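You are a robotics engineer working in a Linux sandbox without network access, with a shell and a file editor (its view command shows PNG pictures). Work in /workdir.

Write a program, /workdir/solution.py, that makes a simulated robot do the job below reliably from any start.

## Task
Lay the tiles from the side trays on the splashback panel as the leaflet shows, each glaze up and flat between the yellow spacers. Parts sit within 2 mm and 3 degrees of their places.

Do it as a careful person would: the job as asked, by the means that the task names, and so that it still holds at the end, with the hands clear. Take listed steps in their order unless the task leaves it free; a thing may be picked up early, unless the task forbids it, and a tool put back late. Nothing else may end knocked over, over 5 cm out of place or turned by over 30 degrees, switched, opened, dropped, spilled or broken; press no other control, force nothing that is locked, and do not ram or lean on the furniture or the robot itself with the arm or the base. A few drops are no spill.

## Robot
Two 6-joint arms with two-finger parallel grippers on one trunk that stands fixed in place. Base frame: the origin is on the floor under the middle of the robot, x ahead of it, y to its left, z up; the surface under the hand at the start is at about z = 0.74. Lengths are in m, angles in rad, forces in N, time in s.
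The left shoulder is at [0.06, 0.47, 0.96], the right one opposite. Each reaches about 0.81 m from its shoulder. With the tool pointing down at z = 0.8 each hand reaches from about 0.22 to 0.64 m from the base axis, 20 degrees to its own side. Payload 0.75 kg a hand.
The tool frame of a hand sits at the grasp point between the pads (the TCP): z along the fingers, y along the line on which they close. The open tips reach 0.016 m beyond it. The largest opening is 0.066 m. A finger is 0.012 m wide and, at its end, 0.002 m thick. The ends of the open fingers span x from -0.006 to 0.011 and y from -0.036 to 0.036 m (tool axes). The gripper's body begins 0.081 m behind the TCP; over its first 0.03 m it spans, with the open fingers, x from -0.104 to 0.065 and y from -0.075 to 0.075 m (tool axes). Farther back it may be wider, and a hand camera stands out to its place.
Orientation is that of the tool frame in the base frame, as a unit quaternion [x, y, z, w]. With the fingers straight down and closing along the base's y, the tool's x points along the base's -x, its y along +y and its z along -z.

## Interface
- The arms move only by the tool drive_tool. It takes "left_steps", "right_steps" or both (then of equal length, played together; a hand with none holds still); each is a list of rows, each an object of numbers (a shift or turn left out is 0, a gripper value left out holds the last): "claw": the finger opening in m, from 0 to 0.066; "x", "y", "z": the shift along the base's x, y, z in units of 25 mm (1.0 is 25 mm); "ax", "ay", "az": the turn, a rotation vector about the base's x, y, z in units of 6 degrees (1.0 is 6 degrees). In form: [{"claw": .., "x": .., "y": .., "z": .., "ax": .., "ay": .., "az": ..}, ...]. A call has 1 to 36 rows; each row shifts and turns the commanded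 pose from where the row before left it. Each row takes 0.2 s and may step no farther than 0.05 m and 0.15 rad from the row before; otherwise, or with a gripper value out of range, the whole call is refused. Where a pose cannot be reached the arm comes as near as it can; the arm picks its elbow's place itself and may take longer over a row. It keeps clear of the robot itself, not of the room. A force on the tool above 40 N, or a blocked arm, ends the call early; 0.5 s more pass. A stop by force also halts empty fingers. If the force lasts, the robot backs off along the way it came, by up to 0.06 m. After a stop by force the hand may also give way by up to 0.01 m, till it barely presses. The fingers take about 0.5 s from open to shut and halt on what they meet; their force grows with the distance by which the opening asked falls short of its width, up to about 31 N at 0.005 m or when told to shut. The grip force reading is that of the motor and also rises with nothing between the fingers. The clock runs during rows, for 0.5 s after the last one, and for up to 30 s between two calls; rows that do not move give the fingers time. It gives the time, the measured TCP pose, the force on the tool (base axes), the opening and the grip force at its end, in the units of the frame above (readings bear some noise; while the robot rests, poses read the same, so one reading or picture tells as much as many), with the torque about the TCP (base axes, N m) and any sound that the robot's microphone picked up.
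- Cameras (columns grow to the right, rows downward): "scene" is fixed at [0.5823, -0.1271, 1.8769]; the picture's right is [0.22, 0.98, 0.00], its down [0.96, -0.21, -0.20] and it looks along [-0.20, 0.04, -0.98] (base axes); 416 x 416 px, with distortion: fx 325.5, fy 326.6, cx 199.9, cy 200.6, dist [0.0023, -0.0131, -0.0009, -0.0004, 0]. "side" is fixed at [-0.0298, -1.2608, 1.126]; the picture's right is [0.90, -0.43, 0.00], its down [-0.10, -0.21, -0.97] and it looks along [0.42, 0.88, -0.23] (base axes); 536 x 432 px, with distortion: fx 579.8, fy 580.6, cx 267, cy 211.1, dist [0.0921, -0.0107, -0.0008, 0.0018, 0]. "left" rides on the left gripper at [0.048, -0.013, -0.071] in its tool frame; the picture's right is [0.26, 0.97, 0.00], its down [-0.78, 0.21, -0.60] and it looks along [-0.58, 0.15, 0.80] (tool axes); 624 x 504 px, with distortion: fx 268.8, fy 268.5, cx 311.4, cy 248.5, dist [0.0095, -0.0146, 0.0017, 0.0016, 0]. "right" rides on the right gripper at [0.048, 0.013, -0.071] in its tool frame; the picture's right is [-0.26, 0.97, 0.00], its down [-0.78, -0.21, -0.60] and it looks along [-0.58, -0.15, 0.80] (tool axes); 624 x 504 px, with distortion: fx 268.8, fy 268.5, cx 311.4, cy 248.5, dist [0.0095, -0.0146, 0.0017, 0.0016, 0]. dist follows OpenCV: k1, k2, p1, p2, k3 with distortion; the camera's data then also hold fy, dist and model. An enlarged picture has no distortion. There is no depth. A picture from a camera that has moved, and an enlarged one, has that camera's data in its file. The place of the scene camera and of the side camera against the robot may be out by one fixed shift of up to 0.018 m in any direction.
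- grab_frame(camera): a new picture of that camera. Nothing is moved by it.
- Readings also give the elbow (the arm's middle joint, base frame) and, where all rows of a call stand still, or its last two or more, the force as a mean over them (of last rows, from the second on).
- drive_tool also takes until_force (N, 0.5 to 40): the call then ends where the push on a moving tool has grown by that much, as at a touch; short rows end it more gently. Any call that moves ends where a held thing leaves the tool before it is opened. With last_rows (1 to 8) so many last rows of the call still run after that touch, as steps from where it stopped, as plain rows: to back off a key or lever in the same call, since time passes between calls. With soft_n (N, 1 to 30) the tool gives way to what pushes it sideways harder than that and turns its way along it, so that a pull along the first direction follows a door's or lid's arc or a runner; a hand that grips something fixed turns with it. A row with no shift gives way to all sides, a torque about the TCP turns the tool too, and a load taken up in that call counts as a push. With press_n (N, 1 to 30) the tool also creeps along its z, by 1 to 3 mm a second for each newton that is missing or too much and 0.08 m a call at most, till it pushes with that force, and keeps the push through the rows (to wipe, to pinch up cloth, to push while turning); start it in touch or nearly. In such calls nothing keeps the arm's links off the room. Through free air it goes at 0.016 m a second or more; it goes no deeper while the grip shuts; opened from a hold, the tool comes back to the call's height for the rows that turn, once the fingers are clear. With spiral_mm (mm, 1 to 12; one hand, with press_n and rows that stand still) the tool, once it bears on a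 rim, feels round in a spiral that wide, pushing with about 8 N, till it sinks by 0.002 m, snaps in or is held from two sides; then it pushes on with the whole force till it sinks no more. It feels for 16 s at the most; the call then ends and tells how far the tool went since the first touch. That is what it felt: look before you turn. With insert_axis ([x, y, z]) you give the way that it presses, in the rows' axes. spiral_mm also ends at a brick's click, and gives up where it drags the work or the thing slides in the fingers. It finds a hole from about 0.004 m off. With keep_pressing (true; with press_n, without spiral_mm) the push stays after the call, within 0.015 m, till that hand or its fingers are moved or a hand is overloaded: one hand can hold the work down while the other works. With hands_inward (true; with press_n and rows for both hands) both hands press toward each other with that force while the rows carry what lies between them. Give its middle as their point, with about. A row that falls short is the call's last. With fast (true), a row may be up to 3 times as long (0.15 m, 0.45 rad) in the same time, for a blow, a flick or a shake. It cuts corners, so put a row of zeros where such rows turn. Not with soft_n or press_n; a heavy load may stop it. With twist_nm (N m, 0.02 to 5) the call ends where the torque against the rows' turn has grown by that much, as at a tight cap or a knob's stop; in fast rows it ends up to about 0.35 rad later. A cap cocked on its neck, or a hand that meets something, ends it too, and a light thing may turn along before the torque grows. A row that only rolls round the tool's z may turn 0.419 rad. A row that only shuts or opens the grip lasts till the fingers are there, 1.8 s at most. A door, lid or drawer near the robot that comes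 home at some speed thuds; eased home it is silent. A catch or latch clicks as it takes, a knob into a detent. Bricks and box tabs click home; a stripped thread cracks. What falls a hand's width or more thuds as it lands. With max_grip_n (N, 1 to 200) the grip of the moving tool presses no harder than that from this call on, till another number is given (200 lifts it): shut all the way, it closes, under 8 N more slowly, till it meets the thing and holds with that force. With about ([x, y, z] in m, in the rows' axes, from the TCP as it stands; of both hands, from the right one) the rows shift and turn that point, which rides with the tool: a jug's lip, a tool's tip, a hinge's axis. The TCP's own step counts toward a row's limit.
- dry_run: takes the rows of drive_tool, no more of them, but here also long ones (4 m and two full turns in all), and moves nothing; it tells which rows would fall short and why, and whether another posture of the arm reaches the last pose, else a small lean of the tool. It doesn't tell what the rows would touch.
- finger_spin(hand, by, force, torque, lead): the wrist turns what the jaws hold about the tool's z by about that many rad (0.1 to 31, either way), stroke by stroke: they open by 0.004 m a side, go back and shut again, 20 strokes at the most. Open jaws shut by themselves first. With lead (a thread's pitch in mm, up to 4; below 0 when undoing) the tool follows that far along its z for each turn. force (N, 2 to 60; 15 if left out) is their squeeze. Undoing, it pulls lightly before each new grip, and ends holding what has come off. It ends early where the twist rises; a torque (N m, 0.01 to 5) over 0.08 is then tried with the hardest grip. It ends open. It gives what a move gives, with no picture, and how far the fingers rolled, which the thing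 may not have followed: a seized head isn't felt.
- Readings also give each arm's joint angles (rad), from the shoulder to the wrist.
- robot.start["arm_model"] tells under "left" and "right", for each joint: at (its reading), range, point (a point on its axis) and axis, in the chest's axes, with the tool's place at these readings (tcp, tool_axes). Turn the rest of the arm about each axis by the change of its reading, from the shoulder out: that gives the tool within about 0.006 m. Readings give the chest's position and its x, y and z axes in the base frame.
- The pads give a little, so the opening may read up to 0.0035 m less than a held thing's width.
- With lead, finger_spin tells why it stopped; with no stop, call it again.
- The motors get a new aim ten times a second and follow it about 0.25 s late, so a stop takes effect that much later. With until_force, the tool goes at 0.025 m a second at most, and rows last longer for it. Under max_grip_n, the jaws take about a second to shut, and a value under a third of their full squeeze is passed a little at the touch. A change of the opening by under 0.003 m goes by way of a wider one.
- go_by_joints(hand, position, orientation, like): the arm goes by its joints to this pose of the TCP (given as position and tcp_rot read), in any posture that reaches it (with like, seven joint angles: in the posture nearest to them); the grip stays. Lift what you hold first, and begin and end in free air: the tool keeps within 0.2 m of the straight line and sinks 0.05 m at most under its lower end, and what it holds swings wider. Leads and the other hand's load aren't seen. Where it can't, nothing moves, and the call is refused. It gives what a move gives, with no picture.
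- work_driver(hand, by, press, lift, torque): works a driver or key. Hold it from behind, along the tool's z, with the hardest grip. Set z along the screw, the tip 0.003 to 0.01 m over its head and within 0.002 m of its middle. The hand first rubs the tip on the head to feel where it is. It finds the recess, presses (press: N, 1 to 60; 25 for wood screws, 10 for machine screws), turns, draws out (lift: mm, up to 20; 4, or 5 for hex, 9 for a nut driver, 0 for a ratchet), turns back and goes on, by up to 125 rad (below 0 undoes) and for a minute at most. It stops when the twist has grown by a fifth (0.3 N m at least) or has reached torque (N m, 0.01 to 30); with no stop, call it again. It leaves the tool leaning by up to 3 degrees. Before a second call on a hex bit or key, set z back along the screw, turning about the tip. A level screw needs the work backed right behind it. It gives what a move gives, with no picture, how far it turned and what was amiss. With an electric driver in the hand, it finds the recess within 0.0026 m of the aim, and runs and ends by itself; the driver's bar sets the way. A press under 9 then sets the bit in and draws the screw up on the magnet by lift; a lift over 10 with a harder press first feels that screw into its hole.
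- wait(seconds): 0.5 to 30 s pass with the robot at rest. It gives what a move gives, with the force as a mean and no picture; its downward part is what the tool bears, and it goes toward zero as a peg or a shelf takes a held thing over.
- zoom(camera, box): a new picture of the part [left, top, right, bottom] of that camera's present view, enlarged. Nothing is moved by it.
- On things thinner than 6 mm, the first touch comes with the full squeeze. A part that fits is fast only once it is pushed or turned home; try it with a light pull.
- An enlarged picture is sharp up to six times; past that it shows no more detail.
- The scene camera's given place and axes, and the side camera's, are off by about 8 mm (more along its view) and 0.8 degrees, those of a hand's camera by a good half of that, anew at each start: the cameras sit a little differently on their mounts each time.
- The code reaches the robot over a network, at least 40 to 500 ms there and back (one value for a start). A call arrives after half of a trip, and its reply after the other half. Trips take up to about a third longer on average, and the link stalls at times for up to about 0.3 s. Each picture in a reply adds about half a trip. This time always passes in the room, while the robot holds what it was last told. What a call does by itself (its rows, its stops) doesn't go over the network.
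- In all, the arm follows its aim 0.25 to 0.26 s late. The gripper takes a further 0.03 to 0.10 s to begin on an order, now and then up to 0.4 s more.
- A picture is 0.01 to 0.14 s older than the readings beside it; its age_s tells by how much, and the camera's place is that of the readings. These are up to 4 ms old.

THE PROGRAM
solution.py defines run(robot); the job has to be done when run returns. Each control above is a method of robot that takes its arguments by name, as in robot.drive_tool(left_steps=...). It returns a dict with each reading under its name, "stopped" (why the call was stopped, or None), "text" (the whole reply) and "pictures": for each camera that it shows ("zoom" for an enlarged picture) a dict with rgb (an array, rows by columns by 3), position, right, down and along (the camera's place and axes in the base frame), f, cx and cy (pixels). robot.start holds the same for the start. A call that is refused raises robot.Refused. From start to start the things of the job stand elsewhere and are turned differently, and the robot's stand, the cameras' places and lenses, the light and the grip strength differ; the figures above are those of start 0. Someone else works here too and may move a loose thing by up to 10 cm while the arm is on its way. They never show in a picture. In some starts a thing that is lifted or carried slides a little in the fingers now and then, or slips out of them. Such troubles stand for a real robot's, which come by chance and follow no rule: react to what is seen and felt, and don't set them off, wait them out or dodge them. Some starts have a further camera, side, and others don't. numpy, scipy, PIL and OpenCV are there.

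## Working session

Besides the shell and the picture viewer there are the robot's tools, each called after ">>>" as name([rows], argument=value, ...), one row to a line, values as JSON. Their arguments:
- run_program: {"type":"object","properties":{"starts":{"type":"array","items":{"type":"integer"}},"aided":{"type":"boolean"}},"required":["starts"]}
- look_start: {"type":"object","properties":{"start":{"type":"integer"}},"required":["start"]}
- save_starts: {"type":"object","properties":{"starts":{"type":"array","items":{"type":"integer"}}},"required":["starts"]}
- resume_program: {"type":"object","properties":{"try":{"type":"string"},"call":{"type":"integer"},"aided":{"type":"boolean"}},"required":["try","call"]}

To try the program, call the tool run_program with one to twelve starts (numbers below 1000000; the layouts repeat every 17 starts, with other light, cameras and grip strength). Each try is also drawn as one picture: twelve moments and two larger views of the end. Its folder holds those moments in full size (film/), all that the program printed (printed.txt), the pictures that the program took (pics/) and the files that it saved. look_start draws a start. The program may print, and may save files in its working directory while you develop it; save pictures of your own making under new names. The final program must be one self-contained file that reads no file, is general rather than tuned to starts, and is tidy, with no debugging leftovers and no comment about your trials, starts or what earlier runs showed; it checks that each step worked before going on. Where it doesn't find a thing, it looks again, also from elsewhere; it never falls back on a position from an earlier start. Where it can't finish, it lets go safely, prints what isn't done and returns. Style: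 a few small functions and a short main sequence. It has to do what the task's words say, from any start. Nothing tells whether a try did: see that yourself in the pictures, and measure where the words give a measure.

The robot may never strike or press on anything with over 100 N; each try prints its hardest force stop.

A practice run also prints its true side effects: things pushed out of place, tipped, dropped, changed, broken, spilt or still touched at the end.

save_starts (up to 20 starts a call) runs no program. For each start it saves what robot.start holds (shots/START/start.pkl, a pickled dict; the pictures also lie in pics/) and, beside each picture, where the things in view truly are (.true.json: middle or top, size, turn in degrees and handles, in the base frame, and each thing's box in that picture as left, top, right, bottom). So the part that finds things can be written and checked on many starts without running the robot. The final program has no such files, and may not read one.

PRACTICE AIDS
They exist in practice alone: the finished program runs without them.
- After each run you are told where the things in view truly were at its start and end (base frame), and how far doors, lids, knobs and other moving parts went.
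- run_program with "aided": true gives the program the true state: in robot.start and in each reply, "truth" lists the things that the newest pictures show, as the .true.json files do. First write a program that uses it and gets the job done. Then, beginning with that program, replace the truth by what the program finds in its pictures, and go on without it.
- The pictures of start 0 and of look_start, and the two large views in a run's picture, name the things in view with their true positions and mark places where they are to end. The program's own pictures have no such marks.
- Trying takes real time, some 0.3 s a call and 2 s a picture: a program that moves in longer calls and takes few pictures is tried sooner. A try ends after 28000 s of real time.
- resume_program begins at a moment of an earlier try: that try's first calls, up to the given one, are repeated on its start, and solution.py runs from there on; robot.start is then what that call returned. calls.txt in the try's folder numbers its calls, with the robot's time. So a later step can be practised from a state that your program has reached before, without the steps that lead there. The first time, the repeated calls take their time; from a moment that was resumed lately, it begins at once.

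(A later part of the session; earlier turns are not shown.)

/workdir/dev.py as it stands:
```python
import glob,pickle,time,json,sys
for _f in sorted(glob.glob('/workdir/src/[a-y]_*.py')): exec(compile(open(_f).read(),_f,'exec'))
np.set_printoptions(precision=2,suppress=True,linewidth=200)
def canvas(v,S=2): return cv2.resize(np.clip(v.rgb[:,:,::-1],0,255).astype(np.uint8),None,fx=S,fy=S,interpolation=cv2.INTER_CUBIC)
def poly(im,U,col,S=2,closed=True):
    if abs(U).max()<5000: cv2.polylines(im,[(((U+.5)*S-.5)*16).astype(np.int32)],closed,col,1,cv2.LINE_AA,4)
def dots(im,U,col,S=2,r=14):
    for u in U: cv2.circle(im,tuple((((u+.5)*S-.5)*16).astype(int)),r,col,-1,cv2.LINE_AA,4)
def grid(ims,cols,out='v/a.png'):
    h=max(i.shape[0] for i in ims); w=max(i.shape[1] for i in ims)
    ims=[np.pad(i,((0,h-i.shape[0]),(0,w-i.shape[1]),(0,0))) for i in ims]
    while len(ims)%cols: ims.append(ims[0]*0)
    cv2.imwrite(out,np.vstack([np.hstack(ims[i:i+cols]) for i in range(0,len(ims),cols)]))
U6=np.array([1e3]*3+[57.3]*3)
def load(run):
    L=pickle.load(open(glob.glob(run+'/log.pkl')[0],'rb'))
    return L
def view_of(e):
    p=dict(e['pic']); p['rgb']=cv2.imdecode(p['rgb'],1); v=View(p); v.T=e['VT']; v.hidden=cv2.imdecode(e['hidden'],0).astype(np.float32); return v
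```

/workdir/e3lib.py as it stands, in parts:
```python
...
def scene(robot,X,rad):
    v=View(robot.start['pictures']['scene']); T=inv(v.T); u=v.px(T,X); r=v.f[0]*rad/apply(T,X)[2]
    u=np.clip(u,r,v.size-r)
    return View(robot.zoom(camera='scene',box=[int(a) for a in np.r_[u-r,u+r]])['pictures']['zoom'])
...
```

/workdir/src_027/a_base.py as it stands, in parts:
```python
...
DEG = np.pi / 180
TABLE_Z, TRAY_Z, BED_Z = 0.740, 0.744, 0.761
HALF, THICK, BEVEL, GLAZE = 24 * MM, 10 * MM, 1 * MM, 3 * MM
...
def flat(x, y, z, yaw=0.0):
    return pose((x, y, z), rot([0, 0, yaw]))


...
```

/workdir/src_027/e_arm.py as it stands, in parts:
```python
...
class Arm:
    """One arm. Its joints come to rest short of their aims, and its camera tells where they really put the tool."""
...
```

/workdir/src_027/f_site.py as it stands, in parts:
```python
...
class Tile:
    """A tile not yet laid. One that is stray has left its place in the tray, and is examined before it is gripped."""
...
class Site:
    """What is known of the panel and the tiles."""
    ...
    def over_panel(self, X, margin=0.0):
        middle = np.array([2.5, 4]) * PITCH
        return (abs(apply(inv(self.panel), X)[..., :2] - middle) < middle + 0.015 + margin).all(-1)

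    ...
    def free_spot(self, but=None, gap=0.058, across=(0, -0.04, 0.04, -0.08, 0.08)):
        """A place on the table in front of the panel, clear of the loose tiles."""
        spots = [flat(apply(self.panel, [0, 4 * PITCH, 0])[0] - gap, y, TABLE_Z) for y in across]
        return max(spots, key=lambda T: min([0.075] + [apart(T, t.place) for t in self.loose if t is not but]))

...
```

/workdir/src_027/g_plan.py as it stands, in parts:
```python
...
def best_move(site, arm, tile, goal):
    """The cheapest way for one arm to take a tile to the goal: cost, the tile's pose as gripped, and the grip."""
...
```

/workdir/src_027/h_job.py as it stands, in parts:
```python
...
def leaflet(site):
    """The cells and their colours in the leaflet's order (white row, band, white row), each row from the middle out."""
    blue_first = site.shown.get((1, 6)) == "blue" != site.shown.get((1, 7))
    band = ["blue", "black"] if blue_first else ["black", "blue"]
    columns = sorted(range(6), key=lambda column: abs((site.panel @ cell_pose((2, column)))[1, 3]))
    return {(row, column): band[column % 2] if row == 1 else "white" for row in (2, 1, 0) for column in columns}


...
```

```bash
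cd /workdir && cat > t35.py <<'E'
import dev
from dev import *
dev.rec=dev.say=lambda *a,**k:None
class R: start=pickle.load(open('shots/0/start.pkl','rb'))
site=Site(R); site.panel=flat(.418,-.2165,BED_Z); arms=[Arm(R,'right'),Arm(R,'left')]
site.colours=leaflet(site); spot=site.free_spot()
yaw=float(sys.argv[1])*DEG
for x in np.arange(.86,.15,-.05):
    row=''
    for y in np.arange(.65,-.71,-.05):
        t=Tile(flat(x,y,BED_Z+(THICK if x>.57 else 0) if site.over_panel(np.array([x,y,0])) else TABLE_Z,yaw),'white',True); site.loose=[t]
        c=min(best_move(site,a,t,spot)[0] for a in arms)
        row+=' #' if c==np.inf else ' .' if c<8 else ' o'
    print('%.2f'%x,row)
E
(OMP_NUM_THREADS=1 python3 t35.py 0 > /tmp/a & OMP_NUM_THREADS=1 python3 t35.py 45 > /tmp/b; wait); paste /tmp/a /tmp/b
```

```text
0.86  # # # # # # # # # # # # # # # # # # # # # # # # # # # #	0.86  # # # # # # # # # # # # # # # # # # # # # # # # # # # #
0.81  # # # # # # # # # # # # # # # # # # # # # # # # # # # #	0.81  # # # # # # # # # # # # # # # # # # # # # # # # # # # #
0.76  # # . . . . . . # # # # # # # # # # # . . . . . . # # #	0.76  # # # # # # # # # # # # # # # # # # # # # # # # # # # #
0.71  . . . . . . . . . o # # # # # # # o . . . . . . . . . #	0.71  . . . . . . . . . o # # # # # # # o o . . . . . . . . .
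0.66  . . . . . . . . o . . . # # # . . . o . . . . . . . . .	0.66  . . . . . . . . . . . . . # . . . . o . . . . . . . . .
0.61  . . . . . . . . . . . . . # . . . . . . . . . . . . . .	0.61  . . . . . . . . . . . . . . . . . . o . . . . . . . . .
0.56  . . . . . . . . . . o o . o . . . . . . . . . . . . . .	0.56  . . . . . . . . . o o o o o o o o . o . . . . . . . . .
0.51  . . . . . . . . . . o . . . . . . . . . . . . . . . . .	0.51  . . . . . . . . . o o o . . . . . . o . . . . . . . . .
0.46  . . . . . . . . . . o . . . . . . . . . . . . . . . . .	0.46  . . . . . . . . . o o o . . . . . . o . . . . . . . . .
0.41  . . . . . . . . . . . . . . . . . . . . . . . . . . . .	0.41  . . . . . . . . . . o . . . . . . . . . . . . . . . . .
0.36  . . . . . . . . . . . . . . . . . . . . . . . . . . . .	0.36  . . . . . . . . . . . . . . . . . . . . . . . . . . . .
0.31  . . . . . . . . . . . . . . . . . . . . . . . . . . . .	0.31  . . . . . . . . . . . . . . . . . . . . . . . . . . . .
0.26  . . . . . . . . . . . . . . . . . . . . . . . . . . . .	0.26  . . . . . . . . . . . . . . . . . . . . . . . . . . . .
0.21  . . . . . . . . . . . . . . . . . . . . . . . . . . . .	0.21  . . # # # . . . . . . . . . . . . . . . . . # # # . . .
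0.16  . # # # # . . . . . . . . . . . . . . . . . # # # # . .	0.16  . # # # # # . . . . . . . . . . . . . . . # # # # # . .
```

```bash
cd /workdir && cat > t36.py <<'E'
import dev
from dev import *
dev.rec=dev.say=lambda *a,**k:None
class R: start=pickle.load(open('shots/0/start.pkl','rb'))
site=Site(R); site.panel=flat(.418,-.2165,BED_Z); arm=Arm(R,'right')
spot=site.free_spot()
for y in (-.28,-.34,-.4,-.47,-.54):
    row=[]
    for yaw in (-45,-30,-15,0,15,30):
        lo,hi=.6,.85
        for _ in range(7):
            x=(lo+hi)/2; t=Tile(flat(x,y,TRAY_Z,yaw*DEG),'white',True); site.loose=[t]
            if best_move(site,arm,t,spot)[0]<np.inf: lo=x
            else: hi=x
        row.append('%.3f'%lo)
    print(y,row)
for k in range(17):
    j=json.load(open(glob.glob('shots/%d/pics/*scene.true.json'%k)[0]))['things']
    w=[t for t in j if 'white' in t['name']]; y0=np.median([t['yaw'] for t in w])
    odd=[(t['centre'][:2],round((t['yaw']+45)%90-45)) for t in w if abs(t['yaw']-y0)>8]
    far=max(w,key=lambda t:np.hypot(t['centre'][0]-.06,t['centre'][1]+.47))
    print(k,far['centre'][:2],round((far['yaw']+45)%90-45),'%.3f'%np.hypot(far['centre'][0]-.06,far['centre'][1]+.47),odd)
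E
python3 t36.py
```

```text
-0.28 ['0.725', '0.704', '0.737', '0.758', '0.764', '0.750']
-0.34 ['0.727', '0.731', '0.768', '0.786', '0.768', '0.750']
-0.4 ['0.725', '0.756', '0.784', '0.786', '0.766', '0.748']
-0.47 ['0.737', '0.772', '0.793', '0.782', '0.766', '0.743']
-0.54 ['0.748', '0.778', '0.784', '0.768', '0.748', '0.721']
0 [0.621, -0.478] 13 0.561 []
1 [0.695, -0.382] -8 0.641 [([0.668, -0.528], -10)]
2 [0.675, -0.423] 16 0.617 [([0.568, -0.294], 25)]
3 [0.613, -0.391] -9 0.559 [([0.613, -0.391], -9)]
4 [0.752, -0.325] 2 0.707 []
5 [0.713, -0.47] 7 0.653 []
6 [0.668, -0.404] 14 0.612 []
7 [0.69, -0.511] 20 0.631 [([0.628, -0.55], -28), ([0.654, -0.362], 25)]
8 [0.592, -0.46] 22 0.532 []
9 [0.669, -0.392] -13 0.614 [([0.608, -0.363], -8)]
10 [0.585, -0.328] -36 0.544 [([0.585, -0.328], -36)]
11 [0.585, -0.368] -18 0.535 []
12 [0.593, -0.481] -4 0.533 [([0.593, -0.481], -4)]
13 [0.598, -0.468] -31 0.538 [([0.598, -0.468], -31)]
14 [0.6, -0.382] -7 0.547 []
15 [0.731, -0.297] -4 0.693 []
16 [0.699, -0.366] -20 0.647 [([0.644, -0.508], -35)]
```

>>> run_program(starts=[72,73,74,75,76,77,78,79,80,81,82,83])

```text
start 72: the program ran to its end; ended at 1013 s after 516 calls; force stops 0; side effects: none; picture: runs/028_start72/film.png
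truly, at the start (base frame, m): small black tile middle [0.572, 0.373, 0.749], turned -61.0 degrees; small black tile middle [0.508, 0.34, 0.749], turned -62.0 degrees; small black tile middle [0.444, 0.306, 0.749], turned -63.0 degrees; small blue tile middle [0.539, 0.436, 0.749], turned -65.0 degrees; small blue tile middle [0.475, 0.403, 0.749], turned -63.0 degrees; small blue tile middle [0.412, 0.37, 0.749], turned -62.0 degrees; small white tile middle [0.755, -0.467, 0.749], turned -90.0 degrees; small white tile middle [0.683, -0.468, 0.749], turned -90.0 degrees; small white tile middle [0.612, -0.469, 0.749], turned -91.0 degrees; small white tile middle [0.54, -0.469, 0.749], turned -92.0 degrees; small white tile middle [0.753, -0.395, 0.749], turned -86.0 degrees; small white tile middle [0.681, -0.396, 0.749], turned -90.0 degrees; small white tile middle [0.611, -0.397, 0.749], turned -87.0 degrees; small white tile middle [0.539, -0.398, 0.749], turned -91.0 degrees; small white tile middle [0.752, -0.325, 0.749], turned -88.0 degrees; small white tile middle [0.681, -0.326, 0.749], turned -88.0 degrees
truly, at the end (base frame, m): small black tile middle [0.496, 0.015, 0.766], turned -90.0 degrees; small black tile middle [0.496, -0.087, 0.766], turned -90.0 degrees; small black tile middle [0.496, -0.191, 0.766], turned -90.0 degrees; small blue tile middle [0.496, -0.035, 0.766], turned -90.0 degrees; small blue tile middle [0.495, 0.068, 0.766], turned -90.0 degrees; small blue tile middle [0.496, -0.138, 0.766], turned -90.0 degrees; small white tile middle [0.547, -0.035, 0.766], turned -90.0 degrees; small white tile middle [0.547, 0.068, 0.766], turned -90.0 degrees; small white tile middle [0.444, 0.015, 0.766], turned -90.0 degrees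; small white tile middle [0.444, -0.087, 0.766], turned -90.0 degrees; small white tile middle [0.444, -0.138, 0.766], turned -90.0 degrees; small white tile middle [0.547, 0.015, 0.766], turned -90.0 degrees; small white tile middle [0.547, -0.191, 0.766], turned -90.0 degrees; small white tile middle [0.444, 0.068, 0.766], turned -90.0 degrees; small white tile middle [0.444, -0.19, 0.766], turned -89.0 degrees; small white tile middle [0.547, -0.087, 0.766], turned -90.0 degrees
laid 18

start 73: the program ran to its end; ended at 1086 s after 591 calls; force stops 0; side effects: none; picture: runs/028_start73/film.png
truly, at the start (base frame, m): small black tile middle [0.613, 0.326, 0.749], turned -75.0 degrees; small black tile middle [0.541, 0.295, 0.749], turned 89.0 degrees; small black tile middle [0.472, 0.292, 0.749], turned -77.0 degrees; small blue tile middle [0.596, 0.395, 0.749], turned -79.0 degrees; small blue tile middle [0.526, 0.379, 0.749], turned -77.0 degrees; small blue tile middle [0.441, 0.365, 0.749], turned -100.0 degrees; small white tile middle [0.713, -0.47, 0.749], turned -83.0 degrees; small white tile middle [0.641, -0.48, 0.749], turned -83.0 degrees; small white tile middle [0.571, -0.491, 0.749], turned -84.0 degrees; small white tile middle [0.499, -0.5, 0.749], turned -85.0 degrees; small white tile middle [0.702, -0.399, 0.749], turned -79.0 degrees; small white tile middle [0.63, -0.41, 0.749], turned -83.0 degrees; small white tile middle [0.561, -0.419, 0.749], turned -80.0 degrees; small white tile middle [0.49, -0.429, 0.749], turned -84.0 degrees; small white tile middle [0.692, -0.33, 0.749], turned -81.0 degrees; small white tile middle [0.621, -0.34, 0.749], turned -81.0 degrees
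truly, at the end (base frame, m): small black tile middle [0.495, 0.015, 0.766], turned -90.0 degrees; small black tile middle [0.495, -0.087, 0.766], turned 0.0 degrees; small black tile middle [0.495, -0.191, 0.766], turned -90.0 degrees; small blue tile middle [0.496, -0.035, 0.766], turned -90.0 degrees; small blue tile middle [0.495, 0.067, 0.766], turned -90.0 degrees; small blue tile middle [0.496, -0.138, 0.766], turned -90.0 degrees; small white tile middle [0.547, -0.035, 0.766], turned -90.0 degrees; small white tile middle [0.547, 0.067, 0.766], turned -90.0 degrees; small white tile middle [0.445, -0.035, 0.766], turned -90.0 degrees; small white tile middle [0.444, -0.087, 0.766], turned -90.0 degrees; small white tile middle [0.547, 0.015, 0.766], turned -90.0 degrees; small white tile middle [0.547, -0.138, 0.766], turned 180.0 degrees; small white tile middle [0.444, 0.067, 0.766], turned -90.0 degrees; small white tile middle [0.444, -0.191, 0.766], turned -90.0 degrees; small white tile middle [0.547, -0.088, 0.766], turned -90.0 degrees; small white tile middle [0.547, -0.191, 0.766], turned -90.0 degrees
(2, 2) a tile is not where it was
(2, 2) a tile slipped out of the fingers
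(2, 1) stopped in row 7 (right hand): the held thing left
(2, 1) stopped in row 5 (right hand): the held thing left
(1, 2) stopped in row 10 (right hand): the held thing lef
laid 18

start 74: the program ran to its end; ended at 974 s after 511 calls; force stops 1, the hardest at 40 N; side effects: none; picture: runs/028_start74/film.png
truly, at the start (base frame, m): small black tile middle [0.536, 0.349, 0.749], turned -103.0 degrees; small black tile middle [0.467, 0.352, 0.749], turned -19.0 degrees; small black tile middle [0.395, 0.384, 0.749], turned -104.0 degrees; small blue tile middle [0.552, 0.418, 0.749], turned -107.0 degrees; small blue tile middle [0.483, 0.436, 0.749], turned -105.0 degrees; small blue tile middle [0.414, 0.453, 0.749], turned -103.0 degrees; small white tile middle [0.668, -0.404, 0.749], turned -76.0 degrees; small white tile middle [0.598, -0.422, 0.749], turned -77.0 degrees; small white tile middle [0.53, -0.439, 0.749], turned -78.0 degrees; small white tile middle [0.459, -0.456, 0.749], turned -79.0 degrees; small white tile middle [0.65, -0.335, 0.749], turned -73.0 degrees; small white tile middle [0.58, -0.352, 0.749], turned -77.0 degrees; small white tile middle [0.512, -0.369, 0.749], turned -74.0 degrees; small white tile middle [0.442, -0.387, 0.749], turned -78.0 degrees; small white tile middle [0.633, -0.267, 0.749], turned -75.0 degrees; small white tile middle [0.563, -0.284, 0.749], turned -75.0 degrees
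truly, at the end (base frame, m): small black tile middle [0.495, -0.038, 0.766], turned -90.0 degrees; small black tile middle [0.496, 0.065, 0.766], turned 0.0 degrees; small black tile middle [0.496, -0.141, 0.766], turned -180.0 degrees; small blue tile middle [0.496, 0.014, 0.766], turned -180.0 degrees; small blue tile middle [0.495, -0.088, 0.766], turned -90.0 degrees; small blue tile middle [0.495, 0.117, 0.766], turned -90.0 degrees; small white tile middle [0.547, -0.037, 0.766], turned -90.0 degrees; small white tile middle [0.547, 0.014, 0.766], turned 0.0 degrees; small white tile middle [0.444, 0.014, 0.766], turned 0.0 degrees; small white tile middle [0.444, -0.088, 0.766], turned -90.0 degrees; small white tile middle [0.547, -0.088, 0.766], turned -90.0 degrees; small white tile middle [0.547, 0.117, 0.766], turned -90.0 degrees; small white tile middle [0.444, 0.066, 0.766], turned -90.0 degrees; small white tile middle [0.444, -0.141, 0.766], turned -90.0 degrees; small white tile middle [0.547, 0.065, 0.766], turned -90.0 degrees; small white tile middle [0.547, -0.141, 0.766], turned -90.0 degrees
laid 18

start 75: the program ran to its end; ended at 913 s after 494 calls; force stops 0; side effects: none; picture: runs/028_start75/film.png
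truly, at the start (base frame, m): small black tile middle [0.526, 0.317, 0.749], turned -60.0 degrees; small black tile middle [0.462, 0.282, 0.749], turned -61.0 degrees; small black tile middle [0.399, 0.248, 0.749], turned -62.0 degrees; small blue tile middle [0.495, 0.396, 0.749], turned -25.0 degrees; small blue tile middle [0.433, 0.355, 0.749], turned -60.0 degrees; small blue tile middle [0.366, 0.311, 0.749], turned -61.0 degrees; small white tile middle [0.69, -0.511, 0.749], turned -70.0 degrees; small white tile middle [0.628, -0.55, 0.749], turned 152.0 degrees; small white tile middle [0.556, -0.56, 0.749], turned -72.0 degrees; small white tile middle [0.487, -0.584, 0.749], turned -73.0 degrees; small white tile middle [0.664, -0.444, 0.749], turned -67.0 degrees; small white tile middle [0.596, -0.469, 0.749], turned -71.0 degrees; small white tile middle [0.531, -0.492, 0.749], turned -68.0 degrees; small white tile middle [0.463, -0.517, 0.749], turned -72.0 degrees; small white tile middle [0.654, -0.362, 0.749], turned -155.0 degrees; small white tile middle [0.573, -0.402, 0.749], turned -69.0 degrees
truly, at the end (base frame, m): small black tile middle [0.495, -0.034, 0.766], turned -90.0 degrees; small black tile middle [0.496, -0.137, 0.766], turned -90.0 degrees; small black tile middle [0.495, -0.241, 0.766], turned -90.0 degrees; small blue tile middle [0.496, 0.018, 0.766], turned -90.0 degrees; small blue tile middle [0.496, -0.085, 0.766], turned -90.0 degrees; small blue tile middle [0.495, -0.188, 0.766], turned -90.0 degrees; small white tile middle [0.547, -0.085, 0.766], turned -90.0 degrees; small white tile middle [0.547, -0.034, 0.766], turned -180.0 degrees; small white tile middle [0.444, 0.018, 0.766], turned -90.0 degrees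; small white tile middle [0.444, -0.137, 0.766], turned -90.0 degrees; small white tile middle [0.547, 0.017, 0.766], turned -90.0 degrees; small white tile middle [0.547, -0.188, 0.766], turned -90.0 degrees; small white tile middle [0.444, -0.034, 0.766], turned -90.0 degrees; small white tile middle [0.444, -0.188, 0.766], turned -90.0 degrees; small white tile middle [0.547, -0.137, 0.766], turned 180.0 degrees; small white tile middle [0.547, -0.241, 0.766], turned -90.0 degrees
(1, 0) a tile is not where it was
laid 18

start 76: the program ran to its end; ended at 996 s after 528 calls; force stops 0; side effects: none; picture: runs/028_start76/film.png
truly, at the start (base frame, m): small black tile middle [0.61, 0.374, 0.749], turned -66.0 degrees; small black tile middle [0.543, 0.346, 0.749], turned -67.0 degrees; small black tile middle [0.466, 0.306, 0.749], turned -97.0 degrees; small blue tile middle [0.582, 0.439, 0.749], turned -70.0 degrees; small blue tile middle [0.515, 0.412, 0.749], turned -68.0 degrees; small blue tile middle [0.45, 0.385, 0.749], turned -67.0 degrees; small white tile middle [0.592, -0.46, 0.749], turned -68.0 degrees; small white tile middle [0.524, -0.488, 0.749], turned -68.0 degrees; small white tile middle [0.46, -0.516, 0.749], turned -70.0 degrees; small white tile middle [0.392, -0.543, 0.749], turned -70.0 degrees; small white tile middle [0.563, -0.394, 0.749], turned -65.0 degrees; small white tile middle [0.496, -0.422, 0.749], turned -69.0 degrees; small white tile middle [0.432, -0.449, 0.749], turned -66.0 degrees; small white tile middle [0.365, -0.477, 0.749], turned -69.0 degrees; small white tile middle [0.536, -0.33, 0.749], turned -67.0 degrees; small white tile middle [0.47, -0.357, 0.749], turned -66.0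 degrees
truly, at the end (base frame, m): small black tile middle [0.495, 0.015, 0.766], turned -90.0 degrees; small black tile middle [0.496, -0.087, 0.766], turned -90.0 degrees; small black tile middle [0.495, -0.191, 0.766], turned -90.0 degrees; small blue tile middle [0.496, -0.036, 0.766], turned -90.0 degrees; small blue tile middle [0.495, 0.067, 0.766], turned -90.0 degrees; small blue tile middle [0.496, -0.138, 0.766], turned -90.0 degrees; small white tile middle [0.547, -0.035, 0.766], turned 0.0 degrees; small white tile middle [0.547, 0.068, 0.766], turned -90.0 degrees; small white tile middle [0.444, -0.035, 0.766], turned -90.0 degrees; small white tile middle [0.444, 0.067, 0.766], turned 0.0 degrees; small white tile middle [0.547, 0.015, 0.766], turned -90.0 degrees; small white tile middle [0.547, -0.139, 0.766], turned -90.0 degrees; small white tile middle [0.444, 0.015, 0.766], turned 0.0 degrees; small white tile middle [0.444, -0.138, 0.766], turned 0.0 degrees; small white tile middle [0.547, -0.087, 0.766], turned -90.0 degrees; small white tile middle [0.547, -0.19, 0.766], turned -90.0 degrees
(2, 0) stopped in row 9 (right hand): the held thing left
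(1, 2) stopped in row 5 (right hand): the held thing left
laid 18

start 77: the program ran to its end; ended at 959 s after 516 calls; force stops 1, the hardest at 40 N; side effects: none; picture: runs/028_start77/film.png
truly, at the start (base frame, m): small black tile middle [0.507, 0.331, 0.749], turned 94.0 degrees; small black tile middle [0.431, 0.33, 0.749], turned -80.0 degrees; small black tile middle [0.359, 0.318, 0.749], turned -81.0 degrees; small blue tile middle [0.486, 0.424, 0.749], turned 133.0 degrees; small blue tile middle [0.419, 0.401, 0.749], turned -81.0 degrees; small blue tile middle [0.349, 0.389, 0.749], turned -80.0 degrees; small white tile middle [0.636, -0.53, 0.749], turned -104.0 degrees; small white tile middle [0.565, -0.512, 0.749], turned -105.0 degrees; small white tile middle [0.497, -0.496, 0.749], turned -106.0 degrees; small white tile middle [0.427, -0.477, 0.749], turned -107.0 degrees; small white tile middle [0.652, -0.46, 0.749], turned -101.0 degrees; small white tile middle [0.582, -0.443, 0.749], turned -105.0 degrees; small white tile middle [0.514, -0.425, 0.749], turned -102.0 degrees; small white tile middle [0.444, -0.408, 0.749], turned -106.0 degrees; small white tile middle [0.669, -0.392, 0.749], turned -103.0 degrees; small white tile middle [0.608, -0.363, 0.749], turned 82.0 degrees
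truly, at the end (base frame, m): small black tile middle [0.496, 0.015, 0.766], turned -180.0 degrees; small black tile middle [0.496, -0.087, 0.766], turned -90.0 degrees; small black tile middle [0.495, -0.191, 0.766], turned -90.0 degrees; small blue tile middle [0.496, -0.035, 0.766], turned 90.0 degrees; small blue tile middle [0.495, 0.068, 0.766], turned -90.0 degrees; small blue tile middle [0.496, -0.138, 0.766], turned 0.0 degrees; small white tile middle [0.547, -0.087, 0.766], turned -90.0 degrees; small white tile middle [0.547, -0.19, 0.766], turned -90.0 degrees; small white tile middle [0.444, 0.068, 0.766], turned -90.0 degrees; small white tile middle [0.444, -0.19, 0.766], turned -180.0 degrees; small white tile middle [0.547, 0.068, 0.766], turned -90.0 degrees; small white tile middle [0.547, -0.138, 0.766], turned -90.0 degrees; small white tile middle [0.444, -0.035, 0.766], turned -90.0 degrees; small white tile middle [0.444, -0.138, 0.766], turned -90.0 degrees; small white tile middle [0.547, 0.015, 0.766], turned -90.0 degrees; small white tile middle [0.547, -0.035, 0.766], turned 90.0 degrees
(0, 5) stopped in row 19 (right hand): the held thing lef
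laid 18

start 78: the program ran to its end; ended at 824 s after 487 calls; force stops 0; side effects: none; picture: runs/028_start78/film.png
truly, at the start (base frame, m): small black tile middle [0.565, 0.294, 0.749], turned -34.0 degrees; small black tile middle [0.492, 0.338, 0.749], turned -108.0 degrees; small black tile middle [0.423, 0.36, 0.749], turned -109.0 degrees; small blue tile middle [0.582, 0.383, 0.749], turned -111.0 degrees; small blue tile middle [0.514, 0.405, 0.749], turned -109.0 degrees; small blue tile middle [0.447, 0.427, 0.749], turned -107.0 degrees; small white tile middle [0.582, -0.479, 0.749], turned -87.0 degrees; small white tile middle [0.509, -0.484, 0.749], turned -87.0 degrees; small white tile middle [0.439, -0.489, 0.749], turned -88.0 degrees; small white tile middle [0.366, -0.493, 0.749], turned -89.0 degrees; small white tile middle [0.576, -0.408, 0.749], turned -83.0 degrees; small white tile middle [0.503, -0.413, 0.749], turned -87.0 degrees; small white tile middle [0.434, -0.417, 0.749], turned -84.0 degrees; small white tile middle [0.362, -0.422, 0.749], turned -88.0 degrees; small white tile middle [0.585, -0.328, 0.749], turned 144.0 degrees; small white tile middle [0.5, -0.342, 0.749], turned -85.0 degrees
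truly, at the end (base frame, m): small black tile middle [0.496, 0.015, 0.766], turned -90.0 degrees; small black tile middle [0.496, -0.087, 0.766], turned -90.0 degrees; small black tile middle [0.495, -0.191, 0.766], turned -180.0 degrees; small blue tile middle [0.495, -0.035, 0.766], turned -90.0 degrees; small blue tile middle [0.495, 0.068, 0.766], turned -90.0 degrees; small blue tile middle [0.495, -0.138, 0.766], turned 180.0 degrees; small white tile middle [0.547, 0.068, 0.766], turned -90.0 degrees; small white tile middle [0.547, -0.138, 0.766], turned -90.0 degrees; small white tile middle [0.444, 0.067, 0.766], turned 180.0 degrees; small white tile middle [0.444, -0.138, 0.766], turned 180.0 degrees; small white tile middle [0.547, -0.035, 0.766], turned 0.0 degrees; small white tile middle [0.547, -0.191, 0.766], turned -90.0 degrees; small white tile middle [0.444, -0.035, 0.766], turned 0.0 degrees; small white tile middle [0.444, -0.191, 0.766], turned -180.0 degrees; small white tile middle [0.547, 0.015, 0.766], turned -180.0 degrees; small white tile middle [0.547, -0.087, 0.766], turned -90.0 degrees
laid 18

start 79: the program ran to its end; ended at 1046 s after 608 calls; force stops 0; side effects: none; picture: runs/028_start79/film.png
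truly, at the start (base frame, m): small black tile middle [0.614, 0.365, 0.749], turned -72.0 degrees; small black tile middle [0.544, 0.344, 0.749], turned -73.0 degrees; small black tile middle [0.455, 0.325, 0.749], turned -71.0 degrees; small blue tile middle [0.593, 0.433, 0.749], turned -76.0 degrees; small blue tile middle [0.524, 0.412, 0.749], turned -74.0 degrees; small blue tile middle [0.456, 0.392, 0.749], turned -73.0 degrees; small white tile middle [0.54, -0.502, 0.749], turned -109.0 degrees; small white tile middle [0.471, -0.479, 0.749], turned -110.0 degrees; small white tile middle [0.404, -0.456, 0.749], turned -111.0 degrees; small white tile middle [0.336, -0.432, 0.749], turned -112.0 degrees; small white tile middle [0.562, -0.434, 0.749], turned -106.0 degrees; small white tile middle [0.493, -0.411, 0.749], turned -110.0 degrees; small white tile middle [0.427, -0.388, 0.749], turned -107.0 degrees; small white tile middle [0.359, -0.364, 0.749], turned -111.0 degrees; small white tile middle [0.585, -0.368, 0.749], turned -108.0 degrees; small white tile middle [0.519, -0.327, 0.749], turned -106.0 degrees
truly, at the end (base frame, m): small black tile middle [0.496, 0.015, 0.766], turned -90.0 degrees; small black tile middle [0.496, -0.087, 0.766], turned -90.0 degrees; small black tile middle [0.495, -0.191, 0.766], turned -90.0 degrees; small blue tile middle [0.495, -0.036, 0.766], turned -90.0 degrees; small blue tile middle [0.495, 0.068, 0.766], turned -90.0 degrees; small blue tile middle [0.496, -0.139, 0.766], turned 180.0 degrees; small white tile middle [0.547, -0.087, 0.766], turned -90.0 degrees; small white tile middle [0.444, -0.035, 0.766], turned -90.0 degrees; small white tile middle [0.444, -0.139, 0.766], turned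 -180.0 degrees; small white tile middle [0.444, -0.19, 0.766], turned -179.0 degrees; small white tile middle [0.547, 0.067, 0.766], turned -90.0 degrees; small white tile middle [0.547, -0.138, 0.766], turned -90.0 degrees; small white tile middle [0.444, 0.015, 0.766], turned -90.0 degrees; small white tile middle [0.445, -0.087, 0.766], turned -90.0 degrees; small white tile middle [0.547, 0.016, 0.766], turned -90.0 degrees; small white tile middle [0.547, -0.035, 0.766], turned -90.0 degrees
(2, 0) a tile is not where it was
(1, 2) stopped in row 4 (right hand): the held thing left
(1, 1) stopped in row 9 (left hand): the held thing left 
(0, 4) stopped in row 4 (right hand): the held thing left
(0, 0) stopped in row 18 (right hand): the held thing lef
laid 18

start 80: the program ran to its end; ended at 1015 s after 557 calls; force stops 0; side effects: none; picture: runs/028_start80/film.png
truly, at the start (base frame, m): small black tile middle [0.57, 0.319, 0.749], turned -80.0 degrees; small black tile middle [0.498, 0.308, 0.749], turned -81.0 degrees; small black tile middle [0.427, 0.297, 0.749], turned -82.0 degrees; small blue tile middle [0.558, 0.389, 0.749], turned -84.0 degrees; small blue tile middle [0.487, 0.379, 0.749], turned -82.0 degrees; small blue tile middle [0.418, 0.368, 0.749], turned -81.0 degrees; small white tile middle [0.593, -0.481, 0.749], turned 176.0 degrees; small white tile middle [0.504, -0.477, 0.749], turned -81.0 degrees; small white tile middle [0.434, -0.489, 0.749], turned -83.0 degrees; small white tile middle [0.363, -0.5, 0.749], turned -84.0 degrees; small white tile middle [0.563, -0.394, 0.749], turned -78.0 degrees; small white tile middle [0.491, -0.406, 0.749], turned -82.0 degrees; small white tile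 middle [0.422, -0.418, 0.749], turned -79.0 degrees; small white tile middle [0.351, -0.429, 0.749], turned -83.0 degrees; small white tile middle [0.551, -0.325, 0.749], turned -80.0 degrees; small white tile middle [0.48, -0.337, 0.749], turned -80.0 degrees
truly, at the end (base frame, m): small black tile middle [0.496, 0.015, 0.766], turned -90.0 degrees; small black tile middle [0.496, -0.087, 0.766], turned -90.0 degrees; small black tile middle [0.495, -0.19, 0.766], turned -90.0 degrees; small blue tile middle [0.495, -0.036, 0.766], turned -90.0 degrees; small blue tile middle [0.495, 0.067, 0.766], turned -90.0 degrees; small blue tile middle [0.495, -0.138, 0.766], turned -90.0 degrees; small white tile middle [0.547, 0.015, 0.766], turned -180.0 degrees; small white tile middle [0.547, -0.087, 0.766], turned -90.0 degrees; small white tile middle [0.444, 0.015, 0.766], turned 0.0 degrees; small white tile middle [0.444, 0.067, 0.766], turned 0.0 degrees; small white tile middle [0.547, 0.067, 0.766], turned -90.0 degrees; small white tile middle [0.547, -0.138, 0.766], turned -90.0 degrees; small white tile middle [0.444, -0.035, 0.766], turned -90.0 degrees; small white tile middle [0.444, -0.138, 0.766], turned 0.0 degrees; small white tile middle [0.547, -0.035, 0.766], turned 0.0 degrees; small white tile middle [0.547, -0.19, 0.766], turned -90.0 degrees
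(2, 4) a tile was lost from sight
laid 18

start 81: the program ran to its end; ended at 1079 s after 549 calls; force stops 0; side effects: none; picture: runs/028_start81/film.png
truly, at the start (base frame, m): small black tile middle [0.577, 0.31, 0.749], turned -95.0 degrees; small black tile middle [0.505, 0.317, 0.749], turned -96.0 degrees; small black tile middle [0.433, 0.324, 0.749], turned -96.0 degrees; small blue tile middle [0.584, 0.381, 0.749], turned -99.0 degrees; small blue tile middle [0.512, 0.388, 0.749], turned -97.0 degrees; small blue tile middle [0.442, 0.395, 0.749], turned -95.0 degrees; small white tile middle [0.598, -0.468, 0.749], turned 149.0 degrees; small white tile middle [0.519, -0.476, 0.749], turned -76.0 degrees; small white tile middle [0.451, -0.495, 0.749], turned -77.0 degrees; small white tile middle [0.381, -0.513, 0.749], turned -78.0 degrees; small white tile middle [0.57, -0.388, 0.749], turned -72.0 degrees; small white tile middle [0.5, -0.407, 0.749], turned -76.0 degrees; small white tile middle [0.432, -0.425, 0.749], turned -73.0 degrees; small white tile middle [0.363, -0.444, 0.749], turned -77.0 degrees; small white tile middle [0.552, -0.321, 0.749], turned -74.0 degrees; small white tile middle [0.482, -0.339, 0.749], turned -74.0 degrees
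truly, at the end (base frame, m): small black tile middle [0.495, 0.015, 0.766], turned -90.0 degrees; small black tile middle [0.496, -0.087, 0.766], turned -90.0 degrees; small black tile middle [0.496, -0.191, 0.766], turned -90.0 degrees; small blue tile middle [0.496, -0.035, 0.766], turned -90.0 degrees; small blue tile middle [0.496, 0.068, 0.766], turned -90.0 degrees; small blue tile middle [0.495, -0.138, 0.766], turned -90.0 degrees; small white tile middle [0.547, -0.035, 0.766], turned -180.0 degrees; small white tile middle [0.547, 0.067, 0.766], turned -90.0 degrees; small white tile middle [0.444, -0.035, 0.766], turned -90.0 degrees; small white tile middle [0.444, 0.067, 0.766], turned 0.0 degrees; small white tile middle [0.547, -0.087, 0.766], turned 180.0 degrees; small white tile middle [0.547, -0.138, 0.766], turned -90.0 degrees; small white tile middle [0.444, -0.087, 0.766], turned -90.0 degrees; small white tile middle [0.445, -0.138, 0.766], turned 0.0 degrees; small white tile middle [0.547, 0.015, 0.766], turned -90.0 degrees; small white tile middle [0.547, -0.19, 0.766], turned -90.0 degrees
(2, 2) stopped in row 13 (right hand): the held thing lef
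(0, 3) stopped in row 12 (right hand): the held thing lef
laid 18

start 82: the program ran to its end; ended at 1248 s after 722 calls; force stops 0; side effects: none; picture: runs/028_start82/film.png
truly, at the start (base frame, m): small black tile middle [0.532, 0.296, 0.749], turned -80.0 degrees; small black tile middle [0.464, 0.273, 0.749], turned -11.0 degrees; small black tile middle [0.389, 0.274, 0.749], turned -81.0 degrees; small blue tile middle [0.52, 0.367, 0.749], turned -84.0 degrees; small blue tile middle [0.449, 0.356, 0.749], turned -82.0 degrees; small blue tile middle [0.38, 0.345, 0.749], turned -80.0 degrees; small white tile middle [0.581, -0.523, 0.749], turned -99.0 degrees; small white tile middle [0.509, -0.512, 0.749], turned -99.0 degrees; small white tile middle [0.439, -0.503, 0.749], turned -100.0 degrees; small white tile middle [0.368, -0.492, 0.749], turned -101.0 degrees; small white tile middle [0.59, -0.451, 0.749], turned -95.0 degrees; small white tile middle [0.518, -0.441, 0.749], turned -99.0 degrees; small white tile middle [0.449, -0.431, 0.749], turned -96.0 degrees; small white tile middle [0.378, -0.421, 0.749], turned -100.0 degrees; small white tile middle [0.6, -0.382, 0.749], turned -97.0 degrees; small white tile middle [0.529, -0.372, 0.749], turned -97.0 degrees
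truly, at the end (base frame, m): small black tile middle [0.496, -0.034, 0.766], turned -90.0 degrees; small black tile middle [0.495, -0.137, 0.766], turned 90.0 degrees; small black tile middle [0.495, -0.24, 0.766], turned -90.0 degrees; small blue tile middle [0.496, 0.017, 0.766], turned -91.0 degrees; small blue tile middle [0.496, -0.085, 0.766], turned -90.0 degrees; small blue tile middle [0.495, -0.188, 0.766], turned -90.0 degrees; small white tile middle [0.547, -0.034, 0.766], turned -90.0 degrees; small white tile middle [0.547, -0.137, 0.766], turned -90.0 degrees; small white tile middle [0.444, -0.137, 0.766], turned -90.0 degrees; small white tile middle [0.444, -0.086, 0.766], turned 180.0 degrees; small white tile middle [0.547, 0.018, 0.766], turned -90.0 degrees; small white tile middle [0.547, -0.241, 0.766], turned 180.0 degrees; small white tile middle [0.444, -0.24, 0.766], turned -90.0 degrees; small white tile middle [0.444, -0.034, 0.766], turned 180.0 degrees; small white tile middle [0.444, -0.189, 0.766], turned -180.0 degrees; small white tile middle [0.547, -0.085, 0.766], turned -90.0 degrees
(2, 5) stopped in row 14 (right hand): the held thing lef
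(2, 4) stopped in row 19 (right hand): the held thing lef
(2, 2) stopped in row 4 (right hand): the held thing left
(1, 2) stopped in row 9 (left hand): the held thing left 
(0, 5) stopped in row 8 (right hand): the held thing left
(0, 4) a tile slipped out of the fingers
(0, 1) a stray tile was not made out
(0, 1) a stray tile was not made out
(0, 1) a tile is not where it was
(0, 1) a tile was lost from sight
(0, 1) a stray tile was not made out
(0, 1) a stray tile was not made out
(0, 1) a tile was lost from sight
laid 18

start 83: the program ran to its end; ended at 897 s after 525 calls; force stops 0; side effects: none; picture: runs/028_start83/film.png
truly, at the start (base frame, m): small black tile middle [0.535, 0.385, 0.749], turned -65.0 degrees; small black tile middle [0.468, 0.356, 0.749], turned -66.0 degrees; small black tile middle [0.402, 0.326, 0.749], turned -67.0 degrees; small blue tile middle [0.505, 0.45, 0.749], turned -69.0 degrees; small blue tile middle [0.439, 0.421, 0.749], turned -67.0 degrees; small blue tile middle [0.375, 0.392, 0.749], turned -65.0 degrees; small white tile middle [0.721, -0.439, 0.749], turned -95.0 degrees; small white tile middle [0.648, -0.433, 0.749], turned -95.0 degrees; small white tile middle [0.578, -0.428, 0.749], turned -97.0 degrees; small white tile middle [0.506, -0.421, 0.749], turned -98.0 degrees; small white tile middle [0.725, -0.367, 0.749], turned -92.0 degrees; small white tile middle [0.653, -0.362, 0.749], turned -96.0 degrees; small white tile middle [0.583, -0.356, 0.749], turned -93.0 degrees; small white tile middle [0.512, -0.35, 0.749], turned -97.0 degrees; small white tile middle [0.731, -0.298, 0.749], turned -94.0 degrees; small white tile middle [0.659, -0.291, 0.749], turned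 -94.0 degrees
truly, at the end (base frame, m): small black tile middle [0.496, -0.037, 0.766], turned -90.0 degrees; small black tile middle [0.496, 0.065, 0.766], turned -90.0 degrees; small black tile middle [0.495, -0.141, 0.766], turned -90.0 degrees; small blue tile middle [0.495, -0.088, 0.766], turned -90.0 degrees; small blue tile middle [0.496, 0.014, 0.766], turned -90.0 degrees; small blue tile middle [0.495, 0.118, 0.766], turned 0.0 degrees; small white tile middle [0.444, 0.014, 0.766], turned -90.0 degrees; small white tile middle [0.547, 0.118, 0.766], turned -90.0 degrees; small white tile middle [0.444, 0.065, 0.766], turned -90.0 degrees; small white tile middle [0.444, -0.141, 0.766], turned -90.0 degrees; small white tile middle [0.547, -0.037, 0.766], turned -90.0 degrees; small white tile middle [0.547, -0.088, 0.766], turned -90.0 degrees; small white tile middle [0.444, -0.037, 0.766], turned -91.0 degrees; small white tile middle [0.444, 0.117, 0.766], turned -90.0 degrees; small white tile middle [0.548, 0.014, 0.766], turned -90.0 degrees; small white tile middle [0.547, 0.065, 0.766], turned -90.0 degrees
laid 18
```

```bash
cd /workdir; awk '/MOVE \(0, 4\)/{p=1} p' runs/028_start82/notes.txt | grep -vE "^ +(held|lay) " | sed -E 's/ +/ /g; s/\[ /[/g' | cut -c1-130 | head -95; python3 - <<'E'
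from dev import *
L=load('runs/028_start82')
print([(i,e['tag']) for i,e in enumerate(L) if e['tag'] in('examine','spot','pick')][-32:])
E
```

```text
MOVE (0, 4) white right direct [417. -494. 78.01] lean 18 back 1 t 826.3
 spot 1.00 [-0.24 -0.17 -0.68 0.79 -0.17 0.18] 0.50
 pick 0.83 [0.15 -0.65 -0.9 0.03 -0.09 -0.1 ] white [69. 71. 66.] [50. 45. 36.] [194. 197. 188.] [-2.8, -0.1, 4.2]
 pick 0.78 [-0.24 -0.29 0.04 0.1 -0.25 0.14] white [67. 69. 64.] [49. 44. 35.] [190. 194. 186.] [-2.7, -0.2, 4.5]
TROUBLE a tile slipped out of the fingers 841.9
survey 5 bar*0.340,-0.071(0.69 0.73 0.77) whi*0.446,-0.293(0.55 1.01 0.99) unshown []
MOVE (0, 4) white right direct [357.5 -412. 78.01] lean 18 back 1 t 850.3
 spot 1.00 [-1.67 1.3 -0.78 0.08 -0.55 0.21] 0.50
 pick 1.00 [0.1 -0.89 -1.27 -0.3 -0.65 -0.17] white [62. 63. 59.] [46. 41. 33.] [197. 200. 192.] [0.4, -1.1, 5.4]
 pick 1.00 [-0.05 0.07 -0.31 -0.05 -0.19 0.07] white [69. 71. 66.] [51. 46. 37.] [210. 213. 204.] [-2.0, -1.3, 5.5]
 laid 0.95 0.95 panel 0.95 [1. 0.91 148. ] [0.07 -0.49 -0.09 -0.04 -0.11 0.11] white
MOVE (0, 3) white right direct [345.5 -482.5 78.01] lean 18 back 1 t 883.6
 spot 1.00 [0.11 -0.27 -0.53 0.58 -0.11 -0.57] 0.42
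 pick 0.81 [0.03 -0.3 -0.53 0.04 0.1 -0.02] white [64. 65. 61.] [46. 42. 34.] [195. 198. 190.] [1.9, -0.5, 4.8]
 pick 0.79 [0.07 -0.4 -0.19 -0.02 -0.3 0.03] white [66. 68. 64.] [49. 44. 36.] [203. 207. 198.] [-2.6, 1.2, 3.7]
 laid 0.94 0.94 panel 0.91 [1. 0.82 148. ] [-0.36 -0.5 -0.09 -0.04 -0.08 -0.02] white
MOVE (0, 2) white right direct [415.5 -494. -18. ] lean 8 back 3 t 910.8
 spot 1.00 [1.94 -1.95 -0.87 0.28 0.2 0.49] 0.42
 pick 1.00 [0.24 -0.94 -0.79 0.18 0.33 -0.07] white [84. 86. 81.] [60. 54. 45.] [149. 152. 145.] [-0.7, 0.2, 5.1]
 pick 1.00 [0.11 -0.07 -0.1 -0.03 0.09 0.11] white [86. 88. 84.] [63. 57. 48.] [149. 151. 144.] [0.5, -0.4, 3.9]
 laid 0.95 0.95 panel 0.89 [0.99 0.79 118. ] [-0.08 0.18 0.06 -0. -0.07 0.05] white
MOVE (0, 1) white right direct [445.5 -293. 30. ] lean 18 back 1 t 937.1
 examine 0.68 [11.54 3.66 11.56 1.02 -27.74 -7.09]
TROUBLE a stray tile was not made out 941.2
survey 2 bar*0.340,-0.071(0.69 0.71 0.76) whi*0.446,-0.293(0.56 1.01 0.99) unshown []
MOVE (0, 1) white right direct [445.5 -293. -60. ] lean 18 back 1 t 949.1
 examine 0.62 [3.55 1.46 10.22 13.27 9.97 -0.29]
TROUBLE a stray tile was not made out 960.2
survey 2 bar*0.340,-0.071(0.69 0.71 0.76) whi*0.446,-0.293(0.56 1.01 0.99) unshown []
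MOVE (0, 1) white right direct [445.5 -293. 30. ] lean 18 back 1 t 968.5
 examine 0.70 [12.12 4.03 11.03 1.26 -27.33 -7.36]
 on panel [54.7 -22.27 -5.97 8.61 -26.15 23.21]
MOVE (0, 1) white right direct [453.98 -283.45 -66.16] lean 18 back -12 t 979.1
 spot 0.38 [9.47 -10.82 0.19 1.04 -0.94 9.71] 0.86
TROUBLE a tile is not where it was 986.3
survey 2 bar*0.340,-0.071(0.69 0.71 0.76) whi*0.446,-0.293(0.55 1.01 0.99) unshown []
MOVE (0, 1) white right direct [445.5 -293. 30. ] lean 18 back 1 t 993.4
 examine 0.76 [17.12 -3.3 15.27 2.65 -12.11 -9.09]
 on panel [62.78 -25.96 -1.73 5.84 -11.01 21.95]
MOVE (0, 1) white right direct [461.98 -287.3 20.8 ] lean 8 back 10 t 1004.0
 spot 0.74 [-0.46 -1.21 -0.19 0.69 0.31 0.69] 1.68
 pick 0.57 [0.62 -1.11 -0.26 -0.43 -0.16 1. ] white [57. 60. 54.] [41. 38. 29.] [154. 157. 150.] [0.3, -0.1, 4.8]
TROUBLE a tile was lost from sight 1010.8
survey 2 bar*0.340,-0.071(0.69 0.71 0.76) whi*0.446,-0.293(0.55 1.01 0.99) unshown []
MOVE (0, 1) white right direct [445.5 -293. 30. ] lean 18 back 1 t 1017.9
 examine 0.56 [19.64 -2.47 14.01 3.33 -26.23 -9.33]
TROUBLE a stray tile was not made out 1029.0
survey 2 bar*0.340,-0.071(0.69 0.71 0.76) whi*0.446,-0.293(0.56 1.01 0.99) unshown []
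MOVE (0, 1) white right direct [445.5 -293. -60. ] lean 18 back 1 t 1036.9
 examine 0.62 [12.99 12.06 1.84 11.34 7.31 -4.33]
TROUBLE a stray tile was not made out 1048.1
survey 2 bar*0.340,-0.071(0.69 0.71 0.76) whi*0.446,-0.293(0.56 1.01 0.99) unshown []
MOVE (0, 1) white right direct [445.5 -293. 30. ] lean 18 back 1 t 1056.5
 examine 0.77 [15.42 -2.9 17.54 10.14 -9.55 -5.23]
 on panel [61.11 -26.49 0.54 12.44 -6.53 25.78]
MOVE (0, 1) white right direct [460.3 -287.8 -64.92] lean 18 back 1 t 1067.2
 spot 0.98 [-0.86 -7.04 0.29 1.09 5.16 1.75] 0.78
 pick 0.34 [0.04 2.15 4.15 -0.51 -0.51 -0.35] black [237. 241. 232.] [239. 243. 235.] [173. 176. 168.] [1.2, 0.3, 5.1]
TROUBLE a tile was lost from sight 1076.5
survey 2 bar*0.340,-0.071(0.69 0.71 0.76) whi*0.446,-0.293(0.56 1.01 0.99) unshown []
MOVE (0, 0) white right direct [445.5 -293. 30. ] lean 18 back 1 t 1083.6
 examine 0.87 [15.57 -0.03 17.53 11.81 -9.92 -4.61]
 on panel [59.76 -23.96 0.53 14.17 -6.44 26.36]
MOVE (0, 0) white right direct [459. -285.24 25.21] lean 14 back 2 t 1094.5
 spot 0.90 [0.32 -3.74 1.84 1.91 -1.02 -0.32] 2.47
 pick 0.99 [1.96 -0.59 0.92 -1.36 0.33 -0.43] white [58. 63. 57.] [43. 40. 31.] [188. 191. 182.] [-0.2, -0.2, 4.6]
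 pick 0.98 [2.25 0.03 0.81 -0.14 -0.75 0.14] white [62. 66. 61.] [45. 43. 33.] [202. 205. 196.] [-4.1, -1.9, 5.0]
 pick 0.98 [-0.39 -0.35 -0.05 -0.13 -0.02 -0.07] white [53. 58. 52.] [40. 38. 28.] [184. 187. 179.] [-5.4, -2.2, 4.7]
 laid 1.00 1.00 panel 0.93 [1. 0.87 158. ] [0.36 -0.18 0.14 0.03 -0.12 -0.12] white
survey 1 bar*0.340,-0.071(0.69 0.70 0.74) unshown []
MOVE (0, 1) bare right stage [339.5 -70.5 6. ] lean 18 back 1 t 1133.6
 examine 0.78 [-1.91 -2.66 -4.94 0.6 0.1 -2.07]
 on panel [-65.62 185.45 -21.94 0.59 0.14 5.09]
MOVE (0, 1) bare right stage [337.88 -73.34 3.93] lean 18 back 1 t 1145.5
 spot 0.78 [-0.22 -0.43 -0.54 -0.31 -0.07 -0.12] 0.29
 pick 1.00 [-0.23 -0.07 -0.13 0.32 0.17 0.17] bare [52. 50. 39.] [53. 51. 39.] [113. 102. 82.] [-1.6, -2.7, 4.9]
 pick 1.00 [0.18 0.18 0.03 -0.03 0.19 -0.03] bare [41. 40. 30.] [42. 41. 31.] [99. 88. 71.] [-2.0, -4.3, 4.5]
MOVE (0, 1) bare right direct [345.9 0. 0. ] lean 48 back 13 t 1165.6
 spot 0.75 [-1.51 -0.81 -1.03 1.15 -0.43 0.63] 1.09
 pick 0.73 [-0.15 -0.15 -0.55 -0.08 0.06 -0.02] bare [31. 34. 23.] [32. 34. 23.] [180. 163. 136.] [-1.4, -8.3, 5.1]
 pick 0.69 [-0.14 0.35 -0.07 -0.03 0.5 0.09] bare [25. 29. 19.] [26. 29. 19.] [179. 162. 136.] [-3.0, -10.1, 5.7]
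 turn [1.12 -2.31 0.63 -0.03 -0.43 0.18] [0.65 0.83 1.76 1.49 0.98 0.65] [-5.6, -5.1, 5.3]
survey 1 whi*0.303,-0.077(0.76 0.97 1.00) unshown []
MOVE (0, 1) white right direct [302.88 -77.2 12. ] lean 18 back 1 t 1197.4
 examine 1.00 [-1.27 -2.34 -3.92 0.63 0.33 -1.04]
 on panel [-101.24 178.32 -20.92 0.59 0.41 12.12]
MOVE (0, 1) white right direct [302.12 -79.75 10.96] lean 18 back 1 t 1209.0
 spot 1.00 [0.42 -0.53 -0.15 -0.26 -0.18 0.06] 0.28
 pick 1.00 [-0.04 0.24 -0.17 0.24 0.23 0.05] white [63. 69. 63.] [46. 45. 34.] [153. 155. 148.] [1.5, 1.1, 4.9]
 pick 1.00 [0.16 0.27 0.06 -0.04 -0.14 -0.02] white [51. 57. 51.] [37. 36. 27.] [135. 138. 131.] [-2.8, -5.8, 5.4]
 laid 0.97 0.97 panel 0.91 [0.98 0.83 47. ] [0.15 -0.18 -0.02 0.01 -0.14 0.16] white
survey 0 unshown []
[(204, 'pick'), (210, 'spot'), (211, 'pick'), (212, 'pick'), (218, 'examine'), (225, 'examine'), (232, 'examine'), (233, 'spot'), (240, 'examine'), (241, 'spot'), (242, 'pick'), (249, 'examine'), (256, 'examine'), (263, 'examine'), (264, 'spot'), (265, 'pick'), (272, 'examine'), (273, 'spot'), (274, 'pick'), (275, 'pick'), (276, 'pick'), (288, 'examine'), (289, 'spot'), (290, 'pick'), (291, 'pick'), (293, 'spot'), (294, 'pick'), (295, 'pick'), (304, 'examine'), (305, 'spot'), (306, 'pick'), (307, 'pick')]
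```

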